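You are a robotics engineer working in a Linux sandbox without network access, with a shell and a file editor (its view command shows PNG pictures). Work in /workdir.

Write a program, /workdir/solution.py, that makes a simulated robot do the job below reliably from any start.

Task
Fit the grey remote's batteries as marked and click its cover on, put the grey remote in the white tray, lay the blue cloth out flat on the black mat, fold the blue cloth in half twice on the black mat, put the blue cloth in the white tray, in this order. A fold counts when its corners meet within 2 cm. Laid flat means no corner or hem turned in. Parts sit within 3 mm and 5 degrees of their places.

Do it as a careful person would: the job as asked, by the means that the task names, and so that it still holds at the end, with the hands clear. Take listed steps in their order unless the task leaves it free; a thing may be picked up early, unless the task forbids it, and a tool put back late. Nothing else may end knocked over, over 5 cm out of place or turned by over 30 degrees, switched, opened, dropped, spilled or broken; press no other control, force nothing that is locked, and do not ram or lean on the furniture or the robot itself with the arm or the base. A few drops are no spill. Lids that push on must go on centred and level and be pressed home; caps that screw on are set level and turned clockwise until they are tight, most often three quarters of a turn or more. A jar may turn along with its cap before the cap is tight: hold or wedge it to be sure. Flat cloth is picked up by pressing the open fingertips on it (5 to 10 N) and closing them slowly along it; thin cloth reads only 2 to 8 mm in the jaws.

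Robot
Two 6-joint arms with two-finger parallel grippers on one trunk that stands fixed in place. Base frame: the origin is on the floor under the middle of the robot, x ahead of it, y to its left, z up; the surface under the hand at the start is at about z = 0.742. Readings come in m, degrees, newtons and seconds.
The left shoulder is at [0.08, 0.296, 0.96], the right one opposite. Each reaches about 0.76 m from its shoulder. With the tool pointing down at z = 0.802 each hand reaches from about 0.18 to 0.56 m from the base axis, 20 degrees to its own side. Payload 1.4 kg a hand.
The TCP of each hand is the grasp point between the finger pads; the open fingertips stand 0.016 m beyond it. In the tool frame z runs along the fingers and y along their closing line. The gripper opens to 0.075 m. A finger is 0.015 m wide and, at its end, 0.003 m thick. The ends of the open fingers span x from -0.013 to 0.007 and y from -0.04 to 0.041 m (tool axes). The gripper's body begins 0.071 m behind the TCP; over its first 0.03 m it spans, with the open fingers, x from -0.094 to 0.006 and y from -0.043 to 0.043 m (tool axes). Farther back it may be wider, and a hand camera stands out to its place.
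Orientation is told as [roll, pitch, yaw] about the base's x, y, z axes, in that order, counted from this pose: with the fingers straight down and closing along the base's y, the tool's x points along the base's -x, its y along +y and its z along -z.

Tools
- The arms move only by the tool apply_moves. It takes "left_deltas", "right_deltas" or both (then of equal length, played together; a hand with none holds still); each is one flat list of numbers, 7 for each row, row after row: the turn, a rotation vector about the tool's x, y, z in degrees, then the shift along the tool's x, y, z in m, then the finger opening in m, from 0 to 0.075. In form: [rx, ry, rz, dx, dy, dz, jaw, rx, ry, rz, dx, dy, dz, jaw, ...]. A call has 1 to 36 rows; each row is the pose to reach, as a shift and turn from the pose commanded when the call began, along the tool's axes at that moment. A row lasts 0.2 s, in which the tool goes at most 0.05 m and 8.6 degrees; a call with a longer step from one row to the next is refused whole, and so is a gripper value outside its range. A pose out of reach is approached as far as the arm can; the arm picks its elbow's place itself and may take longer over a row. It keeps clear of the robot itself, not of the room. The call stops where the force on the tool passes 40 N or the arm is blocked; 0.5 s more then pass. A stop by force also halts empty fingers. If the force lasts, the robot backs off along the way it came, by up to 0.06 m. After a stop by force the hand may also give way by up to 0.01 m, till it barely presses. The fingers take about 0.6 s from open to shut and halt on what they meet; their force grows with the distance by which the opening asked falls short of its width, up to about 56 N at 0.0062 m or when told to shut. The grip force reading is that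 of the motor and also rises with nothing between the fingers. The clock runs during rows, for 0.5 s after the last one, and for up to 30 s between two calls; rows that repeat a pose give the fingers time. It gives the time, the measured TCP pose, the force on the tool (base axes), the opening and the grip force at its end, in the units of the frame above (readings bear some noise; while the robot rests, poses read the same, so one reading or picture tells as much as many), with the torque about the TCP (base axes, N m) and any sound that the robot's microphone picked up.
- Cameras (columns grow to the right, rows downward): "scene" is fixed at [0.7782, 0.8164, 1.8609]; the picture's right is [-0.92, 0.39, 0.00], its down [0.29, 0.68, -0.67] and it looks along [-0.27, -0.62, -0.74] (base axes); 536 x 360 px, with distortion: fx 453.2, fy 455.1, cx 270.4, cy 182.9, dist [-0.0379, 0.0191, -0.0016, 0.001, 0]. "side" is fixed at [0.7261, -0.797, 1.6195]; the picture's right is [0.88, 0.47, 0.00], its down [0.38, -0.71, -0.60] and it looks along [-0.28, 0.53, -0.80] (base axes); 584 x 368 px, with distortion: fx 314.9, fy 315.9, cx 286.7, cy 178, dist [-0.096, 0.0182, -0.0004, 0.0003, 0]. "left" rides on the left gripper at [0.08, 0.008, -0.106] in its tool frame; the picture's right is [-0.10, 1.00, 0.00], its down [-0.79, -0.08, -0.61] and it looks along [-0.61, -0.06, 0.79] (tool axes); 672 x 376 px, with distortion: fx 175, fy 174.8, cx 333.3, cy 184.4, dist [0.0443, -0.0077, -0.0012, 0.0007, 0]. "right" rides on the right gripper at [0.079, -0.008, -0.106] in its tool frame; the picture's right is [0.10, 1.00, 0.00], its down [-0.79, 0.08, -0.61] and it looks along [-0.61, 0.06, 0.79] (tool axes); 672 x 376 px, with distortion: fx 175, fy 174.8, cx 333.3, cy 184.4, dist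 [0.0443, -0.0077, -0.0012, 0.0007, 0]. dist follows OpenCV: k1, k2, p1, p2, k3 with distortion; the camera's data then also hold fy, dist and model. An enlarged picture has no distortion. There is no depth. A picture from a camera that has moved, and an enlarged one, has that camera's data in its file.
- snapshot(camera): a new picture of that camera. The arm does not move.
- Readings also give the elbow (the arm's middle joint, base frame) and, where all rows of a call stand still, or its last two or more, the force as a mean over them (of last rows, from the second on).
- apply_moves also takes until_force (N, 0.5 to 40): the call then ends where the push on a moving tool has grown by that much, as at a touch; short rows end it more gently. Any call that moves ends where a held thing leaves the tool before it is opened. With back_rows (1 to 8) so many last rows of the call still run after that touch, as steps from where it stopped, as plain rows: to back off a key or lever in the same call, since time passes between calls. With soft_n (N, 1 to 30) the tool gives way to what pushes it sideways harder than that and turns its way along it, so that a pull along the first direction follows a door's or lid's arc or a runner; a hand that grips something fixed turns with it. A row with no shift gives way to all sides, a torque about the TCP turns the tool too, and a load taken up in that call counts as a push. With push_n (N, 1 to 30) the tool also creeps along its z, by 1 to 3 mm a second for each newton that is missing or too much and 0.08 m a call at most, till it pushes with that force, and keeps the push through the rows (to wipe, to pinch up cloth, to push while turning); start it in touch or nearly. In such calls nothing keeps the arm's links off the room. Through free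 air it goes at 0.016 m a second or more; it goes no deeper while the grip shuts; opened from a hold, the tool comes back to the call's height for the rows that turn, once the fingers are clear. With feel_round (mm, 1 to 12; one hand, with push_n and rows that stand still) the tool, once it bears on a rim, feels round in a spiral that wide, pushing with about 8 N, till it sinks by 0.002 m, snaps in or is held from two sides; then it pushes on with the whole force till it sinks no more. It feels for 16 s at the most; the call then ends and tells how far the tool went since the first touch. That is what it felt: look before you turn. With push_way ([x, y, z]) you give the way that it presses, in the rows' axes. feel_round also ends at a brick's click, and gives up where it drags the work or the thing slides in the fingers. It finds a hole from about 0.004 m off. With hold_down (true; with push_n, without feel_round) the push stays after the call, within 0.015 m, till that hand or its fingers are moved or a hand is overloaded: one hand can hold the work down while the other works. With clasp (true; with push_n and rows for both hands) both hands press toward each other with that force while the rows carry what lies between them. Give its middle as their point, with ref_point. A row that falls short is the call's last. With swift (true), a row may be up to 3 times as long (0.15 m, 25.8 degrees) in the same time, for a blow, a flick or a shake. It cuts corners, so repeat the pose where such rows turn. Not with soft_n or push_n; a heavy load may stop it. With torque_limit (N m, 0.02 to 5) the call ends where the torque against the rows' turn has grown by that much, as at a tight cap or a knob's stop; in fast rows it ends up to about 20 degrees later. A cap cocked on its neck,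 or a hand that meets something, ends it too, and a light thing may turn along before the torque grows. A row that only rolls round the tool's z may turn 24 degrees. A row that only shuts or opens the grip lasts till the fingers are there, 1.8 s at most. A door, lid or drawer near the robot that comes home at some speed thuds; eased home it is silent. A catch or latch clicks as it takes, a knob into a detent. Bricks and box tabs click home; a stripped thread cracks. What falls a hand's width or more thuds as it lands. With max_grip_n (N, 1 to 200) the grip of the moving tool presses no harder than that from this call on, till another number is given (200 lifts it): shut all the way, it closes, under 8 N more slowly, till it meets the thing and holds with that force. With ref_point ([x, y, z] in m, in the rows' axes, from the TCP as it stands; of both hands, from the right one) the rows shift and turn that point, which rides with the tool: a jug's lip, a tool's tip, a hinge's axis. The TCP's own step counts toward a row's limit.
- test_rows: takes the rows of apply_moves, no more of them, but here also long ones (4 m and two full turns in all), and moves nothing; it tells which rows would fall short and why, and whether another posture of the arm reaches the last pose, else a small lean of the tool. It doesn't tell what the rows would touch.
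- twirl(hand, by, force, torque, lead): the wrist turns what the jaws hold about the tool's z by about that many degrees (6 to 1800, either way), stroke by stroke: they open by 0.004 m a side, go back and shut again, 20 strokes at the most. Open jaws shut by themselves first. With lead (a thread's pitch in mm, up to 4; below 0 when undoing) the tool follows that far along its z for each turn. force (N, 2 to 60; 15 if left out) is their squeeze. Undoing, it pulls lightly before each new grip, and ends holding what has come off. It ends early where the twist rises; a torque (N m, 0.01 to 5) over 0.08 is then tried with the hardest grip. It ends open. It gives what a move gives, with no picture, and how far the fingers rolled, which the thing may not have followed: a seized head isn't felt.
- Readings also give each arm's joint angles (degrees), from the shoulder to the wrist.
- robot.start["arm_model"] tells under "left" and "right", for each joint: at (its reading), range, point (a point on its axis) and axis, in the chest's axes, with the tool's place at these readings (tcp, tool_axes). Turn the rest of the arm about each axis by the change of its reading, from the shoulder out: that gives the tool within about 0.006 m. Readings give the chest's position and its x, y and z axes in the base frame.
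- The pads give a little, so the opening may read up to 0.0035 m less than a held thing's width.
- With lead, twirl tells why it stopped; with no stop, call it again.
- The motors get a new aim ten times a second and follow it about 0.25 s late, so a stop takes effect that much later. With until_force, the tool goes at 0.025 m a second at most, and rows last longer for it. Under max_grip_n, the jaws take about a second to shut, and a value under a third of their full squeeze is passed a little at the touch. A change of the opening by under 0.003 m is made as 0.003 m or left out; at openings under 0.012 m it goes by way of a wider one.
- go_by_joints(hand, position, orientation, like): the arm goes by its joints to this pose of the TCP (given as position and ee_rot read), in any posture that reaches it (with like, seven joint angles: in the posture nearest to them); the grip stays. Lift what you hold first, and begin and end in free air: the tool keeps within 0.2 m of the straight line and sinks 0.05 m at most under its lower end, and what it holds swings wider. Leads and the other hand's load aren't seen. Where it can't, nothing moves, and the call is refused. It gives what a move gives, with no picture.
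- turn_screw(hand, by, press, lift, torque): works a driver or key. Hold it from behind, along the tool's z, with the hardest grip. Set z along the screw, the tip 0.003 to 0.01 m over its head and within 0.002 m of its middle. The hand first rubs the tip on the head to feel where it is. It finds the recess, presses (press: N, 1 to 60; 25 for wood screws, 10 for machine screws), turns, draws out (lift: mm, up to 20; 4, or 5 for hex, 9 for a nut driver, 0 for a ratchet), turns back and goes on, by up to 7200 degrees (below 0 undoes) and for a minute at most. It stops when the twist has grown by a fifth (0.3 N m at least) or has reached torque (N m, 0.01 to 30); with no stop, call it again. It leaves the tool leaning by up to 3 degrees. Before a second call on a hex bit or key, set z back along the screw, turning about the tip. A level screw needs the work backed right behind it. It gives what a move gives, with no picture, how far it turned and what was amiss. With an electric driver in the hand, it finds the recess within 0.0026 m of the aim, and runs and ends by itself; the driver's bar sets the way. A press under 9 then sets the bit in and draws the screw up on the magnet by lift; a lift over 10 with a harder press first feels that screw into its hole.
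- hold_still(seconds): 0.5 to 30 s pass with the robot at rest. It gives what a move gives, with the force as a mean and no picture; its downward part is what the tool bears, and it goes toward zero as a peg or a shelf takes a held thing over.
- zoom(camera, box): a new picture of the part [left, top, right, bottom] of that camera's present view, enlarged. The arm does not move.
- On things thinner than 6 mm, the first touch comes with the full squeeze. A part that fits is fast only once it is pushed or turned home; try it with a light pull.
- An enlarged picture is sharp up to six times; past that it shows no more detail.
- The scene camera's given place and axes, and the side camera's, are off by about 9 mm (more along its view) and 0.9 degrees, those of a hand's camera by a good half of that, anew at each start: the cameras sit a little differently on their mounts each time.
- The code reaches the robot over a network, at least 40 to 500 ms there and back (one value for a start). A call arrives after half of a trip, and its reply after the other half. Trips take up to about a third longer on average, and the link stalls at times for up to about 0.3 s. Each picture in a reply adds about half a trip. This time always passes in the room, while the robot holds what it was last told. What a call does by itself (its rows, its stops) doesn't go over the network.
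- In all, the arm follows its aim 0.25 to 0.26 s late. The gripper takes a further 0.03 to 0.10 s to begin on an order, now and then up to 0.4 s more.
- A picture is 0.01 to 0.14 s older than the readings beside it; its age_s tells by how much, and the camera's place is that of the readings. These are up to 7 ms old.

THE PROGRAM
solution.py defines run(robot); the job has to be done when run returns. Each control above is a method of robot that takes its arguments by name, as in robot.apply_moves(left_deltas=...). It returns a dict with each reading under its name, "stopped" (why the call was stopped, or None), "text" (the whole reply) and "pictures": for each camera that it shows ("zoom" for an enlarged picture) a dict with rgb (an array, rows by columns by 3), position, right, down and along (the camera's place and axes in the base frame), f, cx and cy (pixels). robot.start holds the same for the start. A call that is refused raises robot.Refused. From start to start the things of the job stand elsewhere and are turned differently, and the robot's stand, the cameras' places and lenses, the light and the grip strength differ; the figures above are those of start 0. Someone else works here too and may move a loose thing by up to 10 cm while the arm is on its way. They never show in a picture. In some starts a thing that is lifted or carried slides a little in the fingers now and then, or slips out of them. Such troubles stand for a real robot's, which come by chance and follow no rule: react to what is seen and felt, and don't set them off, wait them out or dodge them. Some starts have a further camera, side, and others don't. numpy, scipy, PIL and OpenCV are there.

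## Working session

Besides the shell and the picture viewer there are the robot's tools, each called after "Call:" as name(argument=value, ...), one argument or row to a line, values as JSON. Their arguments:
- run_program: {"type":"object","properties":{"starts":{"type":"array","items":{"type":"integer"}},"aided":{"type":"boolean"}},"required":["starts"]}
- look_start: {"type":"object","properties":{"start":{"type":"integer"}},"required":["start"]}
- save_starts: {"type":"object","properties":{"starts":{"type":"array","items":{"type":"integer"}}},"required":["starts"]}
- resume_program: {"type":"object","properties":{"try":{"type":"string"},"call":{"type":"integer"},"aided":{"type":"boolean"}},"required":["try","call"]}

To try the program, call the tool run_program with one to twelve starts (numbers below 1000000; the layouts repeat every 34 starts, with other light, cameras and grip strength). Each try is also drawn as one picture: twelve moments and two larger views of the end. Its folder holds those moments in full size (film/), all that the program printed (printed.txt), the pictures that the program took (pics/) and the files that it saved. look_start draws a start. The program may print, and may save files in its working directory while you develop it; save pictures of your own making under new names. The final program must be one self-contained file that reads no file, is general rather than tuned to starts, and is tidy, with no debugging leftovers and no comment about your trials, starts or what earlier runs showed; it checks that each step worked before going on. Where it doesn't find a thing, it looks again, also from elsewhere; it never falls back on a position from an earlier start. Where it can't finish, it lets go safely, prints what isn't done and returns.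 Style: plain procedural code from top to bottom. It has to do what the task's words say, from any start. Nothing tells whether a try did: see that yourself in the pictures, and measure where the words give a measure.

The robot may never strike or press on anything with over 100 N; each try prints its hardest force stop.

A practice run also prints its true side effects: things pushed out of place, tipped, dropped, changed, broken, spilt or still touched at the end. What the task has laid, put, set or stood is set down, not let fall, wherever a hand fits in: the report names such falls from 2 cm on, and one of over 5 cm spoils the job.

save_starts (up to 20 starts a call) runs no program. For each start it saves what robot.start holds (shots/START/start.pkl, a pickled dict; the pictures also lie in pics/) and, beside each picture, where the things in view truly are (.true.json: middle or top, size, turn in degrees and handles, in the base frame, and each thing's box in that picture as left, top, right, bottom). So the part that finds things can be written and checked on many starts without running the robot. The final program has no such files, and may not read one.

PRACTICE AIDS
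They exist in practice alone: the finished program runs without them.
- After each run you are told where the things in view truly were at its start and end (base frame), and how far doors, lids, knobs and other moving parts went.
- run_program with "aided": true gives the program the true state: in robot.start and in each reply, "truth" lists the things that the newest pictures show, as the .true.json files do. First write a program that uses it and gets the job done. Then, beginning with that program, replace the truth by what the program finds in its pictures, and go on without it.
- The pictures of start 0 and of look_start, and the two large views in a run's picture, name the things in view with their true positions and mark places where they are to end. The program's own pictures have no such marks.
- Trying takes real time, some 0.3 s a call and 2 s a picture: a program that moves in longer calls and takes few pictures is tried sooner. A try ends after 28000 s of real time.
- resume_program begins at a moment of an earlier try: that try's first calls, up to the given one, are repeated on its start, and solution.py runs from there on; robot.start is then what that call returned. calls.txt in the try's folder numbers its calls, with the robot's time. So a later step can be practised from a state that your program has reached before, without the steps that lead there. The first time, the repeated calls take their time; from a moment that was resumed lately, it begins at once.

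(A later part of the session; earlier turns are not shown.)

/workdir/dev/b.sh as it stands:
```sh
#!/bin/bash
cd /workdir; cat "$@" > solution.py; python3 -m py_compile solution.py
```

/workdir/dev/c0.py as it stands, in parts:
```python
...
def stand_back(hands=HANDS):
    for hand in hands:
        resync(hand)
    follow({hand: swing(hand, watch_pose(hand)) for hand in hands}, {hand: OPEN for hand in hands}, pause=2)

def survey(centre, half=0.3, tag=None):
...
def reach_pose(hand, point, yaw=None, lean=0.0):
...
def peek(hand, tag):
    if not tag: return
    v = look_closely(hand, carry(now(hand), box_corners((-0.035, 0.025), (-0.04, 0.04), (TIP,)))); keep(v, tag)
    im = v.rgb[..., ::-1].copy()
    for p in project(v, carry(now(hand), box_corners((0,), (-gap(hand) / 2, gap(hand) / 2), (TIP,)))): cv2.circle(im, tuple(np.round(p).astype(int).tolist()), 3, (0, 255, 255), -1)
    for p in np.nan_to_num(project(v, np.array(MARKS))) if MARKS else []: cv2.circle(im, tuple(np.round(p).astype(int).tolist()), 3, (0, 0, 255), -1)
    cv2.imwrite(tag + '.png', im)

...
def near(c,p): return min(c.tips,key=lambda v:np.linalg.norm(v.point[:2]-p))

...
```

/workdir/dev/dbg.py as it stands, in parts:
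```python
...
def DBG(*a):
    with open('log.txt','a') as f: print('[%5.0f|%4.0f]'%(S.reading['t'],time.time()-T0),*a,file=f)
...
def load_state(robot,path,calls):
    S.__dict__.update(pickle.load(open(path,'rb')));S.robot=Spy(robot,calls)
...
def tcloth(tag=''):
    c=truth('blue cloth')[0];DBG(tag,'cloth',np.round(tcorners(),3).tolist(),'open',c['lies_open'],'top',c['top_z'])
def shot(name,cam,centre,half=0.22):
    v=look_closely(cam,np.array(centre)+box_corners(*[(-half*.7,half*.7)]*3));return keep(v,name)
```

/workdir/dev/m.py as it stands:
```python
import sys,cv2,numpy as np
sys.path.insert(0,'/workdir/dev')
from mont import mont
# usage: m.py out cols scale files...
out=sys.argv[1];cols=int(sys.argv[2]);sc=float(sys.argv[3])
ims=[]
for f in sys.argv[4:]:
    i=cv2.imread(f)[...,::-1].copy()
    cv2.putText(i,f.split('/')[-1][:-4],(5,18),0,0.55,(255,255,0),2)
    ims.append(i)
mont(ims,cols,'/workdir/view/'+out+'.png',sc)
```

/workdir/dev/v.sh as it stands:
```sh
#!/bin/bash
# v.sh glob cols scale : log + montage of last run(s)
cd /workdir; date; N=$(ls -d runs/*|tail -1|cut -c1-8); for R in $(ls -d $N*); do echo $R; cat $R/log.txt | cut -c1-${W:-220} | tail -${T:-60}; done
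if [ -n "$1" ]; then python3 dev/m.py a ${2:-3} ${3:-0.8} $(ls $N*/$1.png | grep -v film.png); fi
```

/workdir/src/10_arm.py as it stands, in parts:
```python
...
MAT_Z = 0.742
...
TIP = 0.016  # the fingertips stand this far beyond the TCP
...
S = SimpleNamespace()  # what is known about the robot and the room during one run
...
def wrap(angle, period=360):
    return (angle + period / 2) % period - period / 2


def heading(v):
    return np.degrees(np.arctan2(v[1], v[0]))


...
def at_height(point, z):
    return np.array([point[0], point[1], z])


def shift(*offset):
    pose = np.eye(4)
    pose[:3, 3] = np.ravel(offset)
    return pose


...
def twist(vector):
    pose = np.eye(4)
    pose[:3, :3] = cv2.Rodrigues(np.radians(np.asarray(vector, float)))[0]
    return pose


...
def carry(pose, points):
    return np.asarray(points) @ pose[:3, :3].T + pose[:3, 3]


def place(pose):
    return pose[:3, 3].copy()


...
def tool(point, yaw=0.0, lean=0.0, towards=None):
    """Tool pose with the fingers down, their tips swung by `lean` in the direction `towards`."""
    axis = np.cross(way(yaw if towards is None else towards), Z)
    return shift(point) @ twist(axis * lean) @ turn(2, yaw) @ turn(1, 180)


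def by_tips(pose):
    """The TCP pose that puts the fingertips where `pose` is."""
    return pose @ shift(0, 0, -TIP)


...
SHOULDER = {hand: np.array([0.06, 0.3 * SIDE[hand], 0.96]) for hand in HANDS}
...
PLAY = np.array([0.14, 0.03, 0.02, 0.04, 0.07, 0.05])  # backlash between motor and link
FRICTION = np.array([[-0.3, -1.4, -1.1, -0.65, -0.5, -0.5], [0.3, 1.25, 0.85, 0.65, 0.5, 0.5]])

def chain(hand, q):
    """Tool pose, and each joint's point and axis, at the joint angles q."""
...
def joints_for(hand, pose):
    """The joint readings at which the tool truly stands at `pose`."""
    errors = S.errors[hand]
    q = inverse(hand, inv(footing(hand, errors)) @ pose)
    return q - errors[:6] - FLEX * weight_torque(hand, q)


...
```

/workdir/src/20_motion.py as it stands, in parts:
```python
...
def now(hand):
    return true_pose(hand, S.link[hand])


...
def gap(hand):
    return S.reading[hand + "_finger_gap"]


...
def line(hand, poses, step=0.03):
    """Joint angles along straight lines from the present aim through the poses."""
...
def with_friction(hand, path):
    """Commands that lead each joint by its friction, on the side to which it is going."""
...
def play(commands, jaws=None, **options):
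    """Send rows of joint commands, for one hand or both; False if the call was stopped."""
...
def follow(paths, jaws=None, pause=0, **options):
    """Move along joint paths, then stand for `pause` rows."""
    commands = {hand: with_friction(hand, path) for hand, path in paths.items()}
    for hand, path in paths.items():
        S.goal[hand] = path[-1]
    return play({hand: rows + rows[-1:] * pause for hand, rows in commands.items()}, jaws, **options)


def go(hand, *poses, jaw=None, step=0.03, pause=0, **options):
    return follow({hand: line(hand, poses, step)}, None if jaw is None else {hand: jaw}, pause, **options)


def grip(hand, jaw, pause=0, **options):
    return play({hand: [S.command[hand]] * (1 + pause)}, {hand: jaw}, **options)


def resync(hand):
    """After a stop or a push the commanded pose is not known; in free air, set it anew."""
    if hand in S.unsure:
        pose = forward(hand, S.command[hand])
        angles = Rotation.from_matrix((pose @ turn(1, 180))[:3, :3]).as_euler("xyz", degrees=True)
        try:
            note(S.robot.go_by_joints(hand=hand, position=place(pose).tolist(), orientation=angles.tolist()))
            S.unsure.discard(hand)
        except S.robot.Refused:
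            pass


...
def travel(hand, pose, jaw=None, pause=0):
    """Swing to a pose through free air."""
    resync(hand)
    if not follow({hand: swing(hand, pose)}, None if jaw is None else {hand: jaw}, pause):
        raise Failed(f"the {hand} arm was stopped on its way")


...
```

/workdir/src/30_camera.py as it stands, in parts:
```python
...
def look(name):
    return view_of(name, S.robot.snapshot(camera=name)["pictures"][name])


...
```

View /workdir/view/a.png

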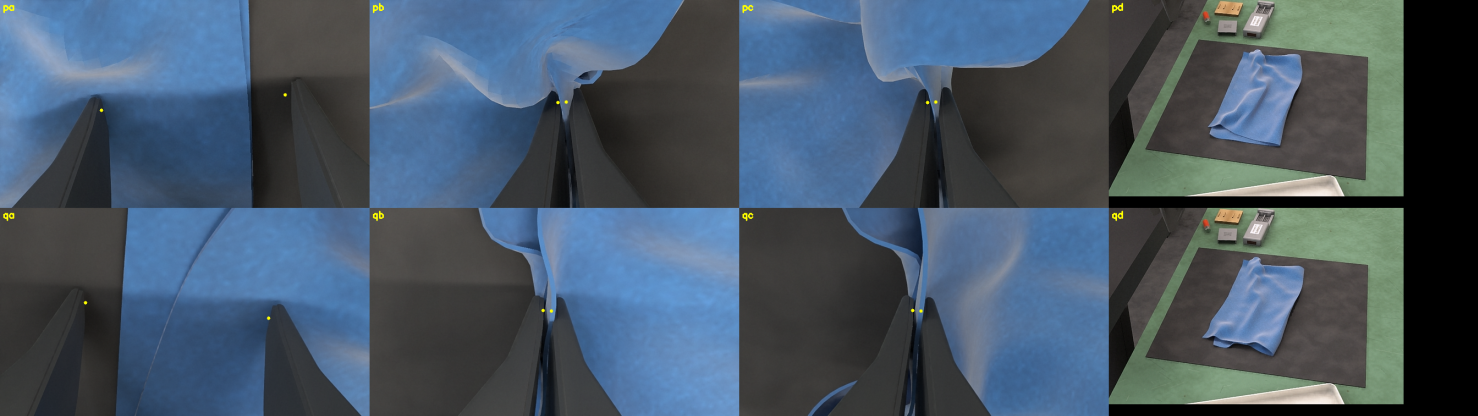

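```bash
cd /workdir
python3 - <<'EOF'
p='src/10_arm.py';s=open(p).read()
s=s.replace("FRICTION = np.array(","STIFFNESS = np.array([80, 80, 80, 10, 10, 10.0])  # N m per radian\nFRICTION = np.array(")
open(p,'w').write(s)
p='src/20_motion.py';s=open(p).read()
s=s.replace('''def resync(hand):''','''def bearing(hand, q, force):
    """The joint commands under which the soft arm, standing at q, presses its fingertips on with `force`."""
    pose, points, axes = chain(hand, q)
    give = np.degrees(np.cross(axes, carry(pose, [0, 0, TIP]) - points) @ force / STIFFNESS)
    friction = np.where(give > 0, *S.friction[hand][::-1]) * np.minimum(np.abs(give), 1) * [1, 1, 1, 0, 0, 0]
    return q + give + friction


def resync(hand):''')
open(p,'w').write(s)
EOF
cat > dev/e7.py <<'EOF'
@guard
def run(robot):
    load_state(robot,'/workdir/runs/020_start1/half.pkl',244); look('scene')
    for h,p,yaw,lean in(('right',[.29,-.14,MAT_Z],0,0),('left',[.56,.09,MAT_Z],0,15),('left',[.29,.05,MAT_Z],45,0)):
        p=np.array(p);pose=by_tips(tool(p,yaw,lean));travel(h,reach_pose(h,p+.07*Z,yaw),0.03)
        go(h,shift(0,0,.008)@pose,step=.015,pause=1);go(h,pose,step=.004);q=S.goal[h]
        for F in(0,3,6,10,16,6):
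            c=bearing(h,q,-F*Z)
            play({h:[c]*5},{h:[.03,.015,.03,.03,.03]})
            DBG(h,F,np.round((carry(now(h),[0,0,TIP])-p)*1000,1),S.reading[h+'_contact_force'],S.reading[h+'_ft_torque'],'cmd-q',np.round(c-S.motor[h],2),'q-q0',np.round(S.motor[h]-q,2))
        go(h,shift(0,0,.03)@pose);stand_back([h])
EOF
dev/b.sh src/[123]*.py dev/dbg.py dev/c0.py dev/e7.py
```

```text
(no output)
```

Call:
resume_program(
  try="runs/020_start1",
  call=244,
)

```text
start 1: the program ran to its end; ended at 430 s after 34 calls; force stops 0; side effects: none; picture: runs/024_start1/film.png
truly, at the start (base frame, m): grey remote middle [0.362, 0.299, 0.751], turned -94.0 degrees; red battery middle [0.269, 0.489, 0.747], turned 28.0 degrees; red battery middle [0.223, 0.281, 0.747], turned -67.0 degrees; battery cover middle [0.288, 0.243, 0.746], turned -81.0 degrees; white tray top [0.485, -0.418, 0.744], turned -67.0 degrees; blue cloth middle [0.549, 0.351, 0.757], its own corners [[0.447, 0.368, 0.741], [0.49, 0.269, 0.741], [0.627, 0.377, 0.741], [0.498, 0.445, 0.747]], 30% lying open; black mat top [0.436, -0.03, 0.742], turned -90.0 degrees; battery rest middle [0.269, 0.35, 0.745], turned -90.0 degrees
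truly, at the end (base frame, m): grey remote middle [0.362, 0.299, 0.751], turned -94.0 degrees; red battery middle [0.269, 0.489, 0.747], turned 28.0 degrees; red battery middle [0.223, 0.281, 0.747], turned -67.0 degrees; battery cover middle [0.288, 0.243, 0.746], turned -81.0 degrees; white tray top [0.485, -0.418, 0.744], turned -67.0 degrees; blue cloth middle [0.417, -0.026, 0.746], its own corners [[0.353, 0.121, 0.746], [0.348, 0.129, 0.747], [0.341, -0.182, 0.749], [0.335, -0.158, 0.744]], 48% lying open; black mat top [0.436, -0.03, 0.742], turned -90.0 degrees; battery rest middle [0.269, 0.35, 0.745], turned -90.0 degrees; white tray middle [0.485, -0.418, 0.752], turned -67.0 degrees
```

```bash
cd /workdir; W=300 dev/v.sh
```

```text
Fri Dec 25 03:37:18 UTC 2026
runs/024_start1
[  372|   5] right 0 [ 0.4 -1.9 -0.1] [0.2, -1.4, 1.8] [0.05, -0.02, -0.02] cmd-q [ 0.11  0.07 -0.09 -0.1  -0.39 -0.03] q-q0 [-0.11 -0.07  0.09  0.1   0.39  0.03]
[  374|   7] right 3 [ 0.2 -3.9  0.1] [0.7, -0.4, 5.9] [0.07, 0.01, 0.03] cmd-q [ 0.34  1.31  0.46 -1.18 -0.39  0.2 ] q-q0 [-0.34 -0.02  0.04  0.43  0.78 -0.2 ]
[  376|   8] right 6 [ 1.4  0.5 -0.2] [0.5, -0.1, 10.0] [-0.09, 0.01, 0.03] cmd-q [ 0.14  2.38  0.97 -1.08  1.05 -0.19] q-q0 [-0.14  0.02  0.03 -0.41 -0.26  0.2 ]
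[  378|   8] right 10 [ 1.9 -1.2 -0.7] [0.9, -1.9, 14.6] [0.25, 0.01, -0.03] cmd-q [ 0.24  3.04  1.69 -2.27  0.92  0.  ] q-q0 [-0.24  0.12 -0.02 -0.21  0.4   0.01]
[  380|   9] right 16 [ 2.9  1.1 -1. ] [1.8, 1.2, 21.1] [-0.28, 0.05, 0.03] cmd-q [ 0.22  4.06  2.47 -3.36  2.27 -0.11] q-q0 [-0.22  0.25 -0.17 -0.61 -0.16  0.12]
[  382|  11] right 6 [ 2.8  2.  -0.5] [0.3, -0.1, 10.4] [-0.12, 0.04, 0.0] cmd-q [ 0.25  2.28  1.17 -0.86  1.21 -0.09] q-q0 [-0.25  0.11 -0.17 -0.63 -0.42  0.1 ]
[  393|  18] left 0 [0.7 1.  2.8] [-5.9, 2.6, -0.1] [-0.01, -0.05, -0.02] cmd-q [ 0.15  0.13  0.33 -0.46  0.44  0.13] q-q0 [-0.15 -0.13 -0.33  0.46 -0.44 -0.13]
[  395|  19] left 3 [-0.6  2.4  1. ] [0.3, -0.1, 6.7] [-0.04, 0.07, -0.02] cmd-q [ 0.13  2.54  0.95 -0.07  0.18  0.18] q-q0 [-0.13 -0.19  0.1   0.32 -0.11 -0.19]
[  397|  20] left 6 [-0.8  2.5  0.5] [2.6, -0.4, 9.9] [0.15, 0.02, 0.0] cmd-q [0.13 3.74 1.55 0.45 0.34 0.16] q-q0 [-0.13 -0.3   0.43  0.06 -0.21 -0.19]
[  399|  22] left 10 [-1.2  2.7  0.1] [1.3, 0.8, 14.1] [0.01, 0.04, 0.04] cmd-q [0.11 5.18 2.21 0.74 0.26 0.12] q-q0 [-0.11 -0.26  0.52  0.1  -0.05 -0.16]
[  401|  23] left 16 [-2.9  6.4 -0.5] [3.5, 1.1, 20.1] [-0.27, 0.01, -0.01] cmd-q [ 0.45  6.92  4.15  0.02 -0.28  0.36] q-q0 [-0.45  0.19 -0.3   1.34  0.63 -0.43]
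[  403|  24] left 6 [-0.9  3.2  0.4] [-0.3, 0.5, 9.5] [0.08, 0.03, 0.01] cmd-q [ 0.22  3.38  2.32 -0.18  0.29  0.05] q-q0 [-0.22  0.07 -0.34  0.69 -0.16 -0.07]
[  415|  32] left 0 [-0.6  1.5 -0.6] [0.7, 0.3, 0.4] [-0.01, 0.0, -0.05] cmd-q [ 0.07 -0.17  0.02 -0.22  0.12 -0.06] q-q0 [-0.07  0.17 -0.02  0.22 -0.12  0.06]
[  417|  33] left 3 [-5.1  5.7 -0.8] [-0.2, 2.5, 6.7] [-0.05, -0.11, 0.04] cmd-q [ 0.09  1.33  0.51 -1.77  0.68  0.02] q-q0 [-0.09  0.11  0.11  1.52  0.18 -0.  ]
[  420|  34] left 6 [-6.   6.7 -0.9] [0.2, 0.9, 12.3] [-0.02, -0.16, 0.05] cmd-q [ 0.18  2.37  1.1  -2.23  1.5   0.14] q-q0 [-0.18  0.16  0.15  1.73  0.23 -0.1 ]
[  422|  35] left 10 [-7.1  8.  -1.4] [0.1, 1.0, 16.3] [-0.12, -0.27, 0.07] cmd-q [ 0.24  3.35  1.51 -2.37  2.55  0.32] q-q0 [-0.24  0.03  0.46  1.54  0.34 -0.26]
[  423|  36] left 16 [-7.2  8.1 -1.5] [-0.6, 2.7, 22.5] [-0.22, -0.39, 0.11] cmd-q [ 0.31  4.55  2.18 -2.88  4.27  0.33] q-q0 [-0.31  0.1   0.46  1.56  0.36 -0.23]
[  425|  37] left 6 [-7.3  8.1 -1.3] [-1.2, 2.3, 11.8] [-0.08, -0.26, 0.08] cmd-q [ 0.22  2.52  0.84 -2.21  1.38  0.18] q-q0 [-0.22  0.01  0.4   1.71  0.35 -0.14]
```

```bash
cd /workdir
cat >> dev/c0.py <<'EOF'

def spatula(hand, edge, inward, opening=0.025, tilt=45, depth=0.03, push=1.5, tag=None):
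    azimuth = heading(edge - SHOULDER[hand])
    yaw = min((heading(inward) + 90, heading(inward) - 90), key=lambda a: abs(wrap(a - azimuth)))
    def at(along, up=0.0, jaw=opening):
        return by_tips(shift(at_height(edge + along * inward, MAT_Z + up)) @ twist(np.cross(inward, Z) * tilt) @ tool(inward * (jaw / 2 + 0.003), yaw))
    log = []
    off = lambda t, p: log.append((t, np.round((place(now(hand)) - place(p)) * 1000, 1).tolist(), gap(hand), S.reading[hand + '_finger_force'], S.reading[hand + '_contact_force']))
    travel(hand, at(-0.015, 0.05), opening)
    go(hand, at(-0.015, 0.006), step=0.015, pause=1); go(hand, at(-0.015, 0), step=0.004)
    play({hand: [bearing(hand, S.goal[hand], -push * Z)] * 2}); off('touch', at(-0.015)); peek(hand, tag and tag + 'a')
    path = line(hand, [at(depth)], 0.006); S.goal[hand] = path[-1]
    play({hand: [c + bearing(hand, q, push * (0.7 * inward - Z)) - q for c, q in zip(with_friction(hand, path), path)]}); off('slid', at(depth)); peek(hand, tag and tag + 'b')
    jaws = [*np.arange(opening - 0.005, 0.004, -0.005), 0]
    follow({hand: [joints_for(hand, at(depth, 0, j)) for j in jaws]}, {hand: jaws}, max_grip_n=50); off('closed', at(depth, 0, 0))
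    go(hand, at(depth, 0.05, 0), pause=1); off('lifted', at(depth, .05, 0)); peek(hand, tag and tag + 'c')
    DBG('SPAT', hand, opening, tilt, log)
    return at
EOF
cat > dev/e7.py <<'EOF'
@guard
def run(robot):
    load_state(robot,'/workdir/runs/020_start1/half.pkl',244); look('scene')
    m=place(S.mat);c=survey(m);tcloth()
    F,N=near(c,[.7,-.3]),near(c,[.2,-.3]);e=(F.apex+N.apex)/2
    F,N=near(c,[.7,.3]),near(c,[.2,.3]);s=(F.apex+N.apex)/2
    for h,p,d,t,tilt in(('left',s,-Y,'p',45),('right',e,Y,'q',30)):
        at=spatula(h,p,d,tag=t,tilt=tilt);tcloth()
        go(h,at(.02,.003,0));grip(h,.02);go(h,at(-.02,.005),at(-.02,.06));stand_back([h]);shot(t+'d','scene',c.middle,.2);tcloth()
EOF
dev/b.sh src/[123]*.py dev/dbg.py dev/c0.py dev/e7.py
```

```text
(no output)
```

Call:
resume_program(
  try="runs/020_start1",
  call=244,
  aided=true,
)

```text
start 1: the program ran to its end; ended at 403 s after 36 calls; force stops 1, the hardest at 40 N; side effects: none; picture: runs/025_start1/film.png
truly, at the start (base frame, m): grey remote middle [0.362, 0.299, 0.751], turned -94.0 degrees; red battery middle [0.269, 0.489, 0.747], turned 28.0 degrees; red battery middle [0.223, 0.281, 0.747], turned -67.0 degrees; battery cover middle [0.288, 0.243, 0.746], turned -81.0 degrees; white tray top [0.485, -0.418, 0.744], turned -67.0 degrees; blue cloth middle [0.549, 0.351, 0.757], its own corners [[0.447, 0.368, 0.741], [0.49, 0.269, 0.741], [0.627, 0.377, 0.741], [0.498, 0.445, 0.747]], 30% lying open; black mat top [0.436, -0.03, 0.742], turned -90.0 degrees; battery rest middle [0.269, 0.35, 0.745], turned -90.0 degrees
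truly, at the end (base frame, m): grey remote middle [0.362, 0.299, 0.751], turned -94.0 degrees; red battery middle [0.269, 0.489, 0.747], turned 28.0 degrees; red battery middle [0.223, 0.281, 0.747], turned -67.0 degrees; battery cover middle [0.288, 0.243, 0.746], turned -81.0 degrees; white tray top [0.485, -0.418, 0.744], turned -67.0 degrees; blue cloth middle [0.412, -0.036, 0.749], its own corners [[0.375, 0.129, 0.747], [0.36, 0.123, 0.749], [0.347, -0.188, 0.752], [0.331, -0.165, 0.743]], 45% lying open; black mat top [0.436, -0.03, 0.742], turned -90.0 degrees; battery rest middle [0.269, 0.35, 0.745], turned -90.0 degrees; white tray middle [0.485, -0.418, 0.752], turned -67.0 degrees
```

```bash
cd /workdir; W=400 dev/v.sh '[pqr]*' 4 0.55
```

```text
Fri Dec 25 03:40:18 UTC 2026
runs/025_start1
[  364|   6]  cloth [[0.355, 0.104, 0.746], [0.35, 0.112, 0.747], [0.342, -0.199, 0.749], [0.336, -0.175, 0.744]] open 0.48 top 0.763
[  377|  26] SPAT left 0.025 45 [('touch', [2.6, 1.1, -1.1], 0.0239, 0.0, [1.9, -0.4, 1.9]), ('slid', [-1.9, 1.5, -0.8], 0.0239, 0.1, [-5.2, 3.7, 5.9]), ('closed', [3.5, -3.7, 3.9], 0.0018, 56.5, [-3.3, -1.2, 1.9]), ('lifted', [3.7, -2.5, 5.0], 0.0018, 56.1, [0.7, -0.8, -1.3])]
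[  377|  26]  cloth [[0.39, 0.117, 0.769], [0.364, 0.107, 0.749], [0.342, -0.199, 0.749], [0.336, -0.175, 0.744]] open 0.45 top 0.81
[  384|  38]  cloth [[0.385, 0.114, 0.746], [0.364, 0.108, 0.747], [0.342, -0.199, 0.749], [0.336, -0.175, 0.744]] open 0.46 top 0.771
[  390|  45]    >> call 270 ['stops so far: 1, the hardest at 40 N', 'stopped in row 8 (right hand): the force on the tool passed its limit at 40 N (the readings are from after the stop); the commanded pose is now the measured one']
[  392|  51]    >> call 272 ['stops so far: 1, the hardest at 40 N']
[  394|  55]    >> call 273 ['stops so far: 1, the hardest at 40 N']
[  396|  56] SPAT right 0.025 30 [('touch', [-1.5, -0.4, -0.4], 0.0238, 0.1, [-0.9, -0.6, 2.5]), ('slid', [6.6, -18.2, 0.1], 0.0238, 0.0, [0.6, -0.2, 0.0]), ('closed', [-0.4, -0.9, 5.8], 0.011, 44.9, [0.2, -0.1, 4.9]), ('lifted', [2.3, -0.1, 4.5], 0.0031, 56.4, [0.4, -1.2, -1.4])]
[  396|  56]  cloth [[0.381, 0.113, 0.746], [0.363, 0.107, 0.748], [0.348, -0.187, 0.793], [0.335, -0.183, 0.758]] open 0.43 top 0.81
[  396|  59]    >> call 275 ['stops so far: 1, the hardest at 40 N']
[  397|  61]    >> call 276 ['stops so far: 1, the hardest at 40 N']
[  398|  64]    >> call 277 ['stops so far: 1, the hardest at 40 N']
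[  400|  65]    >> call 278 ['stops so far: 1, the hardest at 40 N']
[  400|  67]    >> call 279 ['stops so far: 1, the hardest at 40 N']
[  403|  68]  cloth [[0.377, 0.112, 0.747], [0.362, 0.106, 0.749], [0.348, -0.205, 0.752], [0.332, -0.182, 0.743]] open 0.45 top 0.77
```

View /workdir/view/a.png

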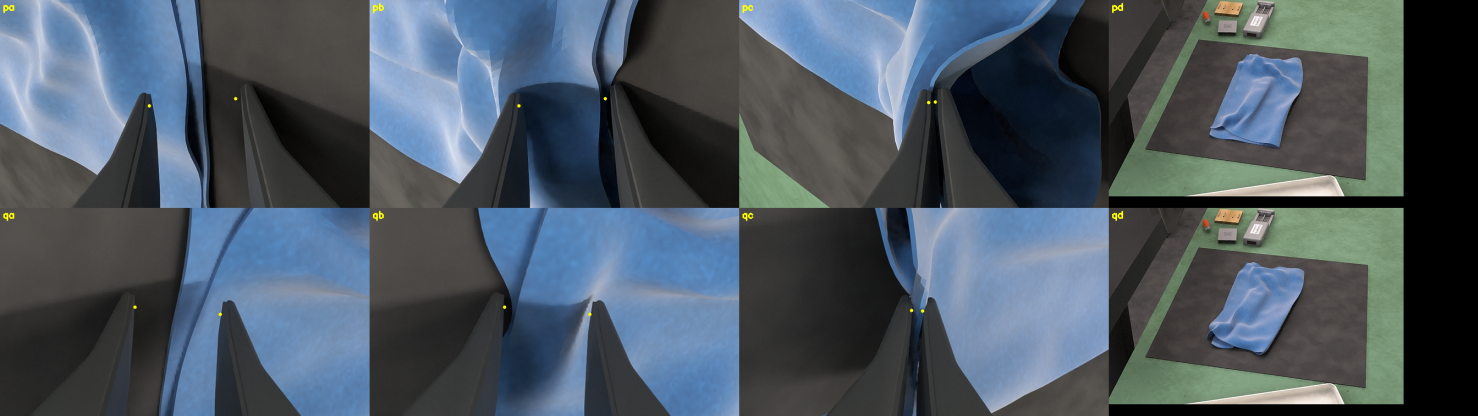

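```bash
cd /workdir; ls; ls src dev runs | head -100; wc -l src/* dev/*
```

```text
__pycache__
dev
pics
runs
shots
solution.py
src
start0
view
dev:
b.sh
c0.py
cal0.pkl
cal1.pkl
cal1.py
cal2.pkl
cal2.py
cal3.py
dbg.py
e1.py
e2.py
e3.py
e4.py
e5.py
e6.py
e7.py
e8.py
kin.py
lib0.py
m.py
mont.py
off.py
summ.py
t.py
v.sh

runs:
003_start20
004_start0
005_start0
006_start0
006_start1
006_start2
007_start1
008_start0
009_start0
010_start1
011_start1
012_start1
013_start1
014_start1
015_start1
016_start1
017_start1
018_start1
019_start1
020_start1
021_start1
022_start1
023_start1
024_start1
025_start1

src:
10_arm.py
20_motion.py
30_camera.py
      205 src/10_arm.py
      185 src/20_motion.py
      301 src/30_camera.py
        2 dev/b.sh
      229 dev/c0.py
    17125 dev/cal0.pkl
    13576 dev/cal1.pkl
       43 dev/cal1.py
    14278 dev/cal2.pkl
       47 dev/cal2.py
       16 dev/cal3.py
       41 dev/dbg.py
       13 dev/e1.py
       19 dev/e2.py
       18 dev/e3.py
       29 dev/e4.py
       19 dev/e5.py
       17 dev/e6.py
        9 dev/e7.py
       36 dev/e8.py
       18 dev/kin.py
      112 dev/lib0.py
       11 dev/m.py
       18 dev/mont.py
        7 dev/off.py
       13 dev/summ.py
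        9 dev/t.py
        4 dev/v.sh
    46400 total
```

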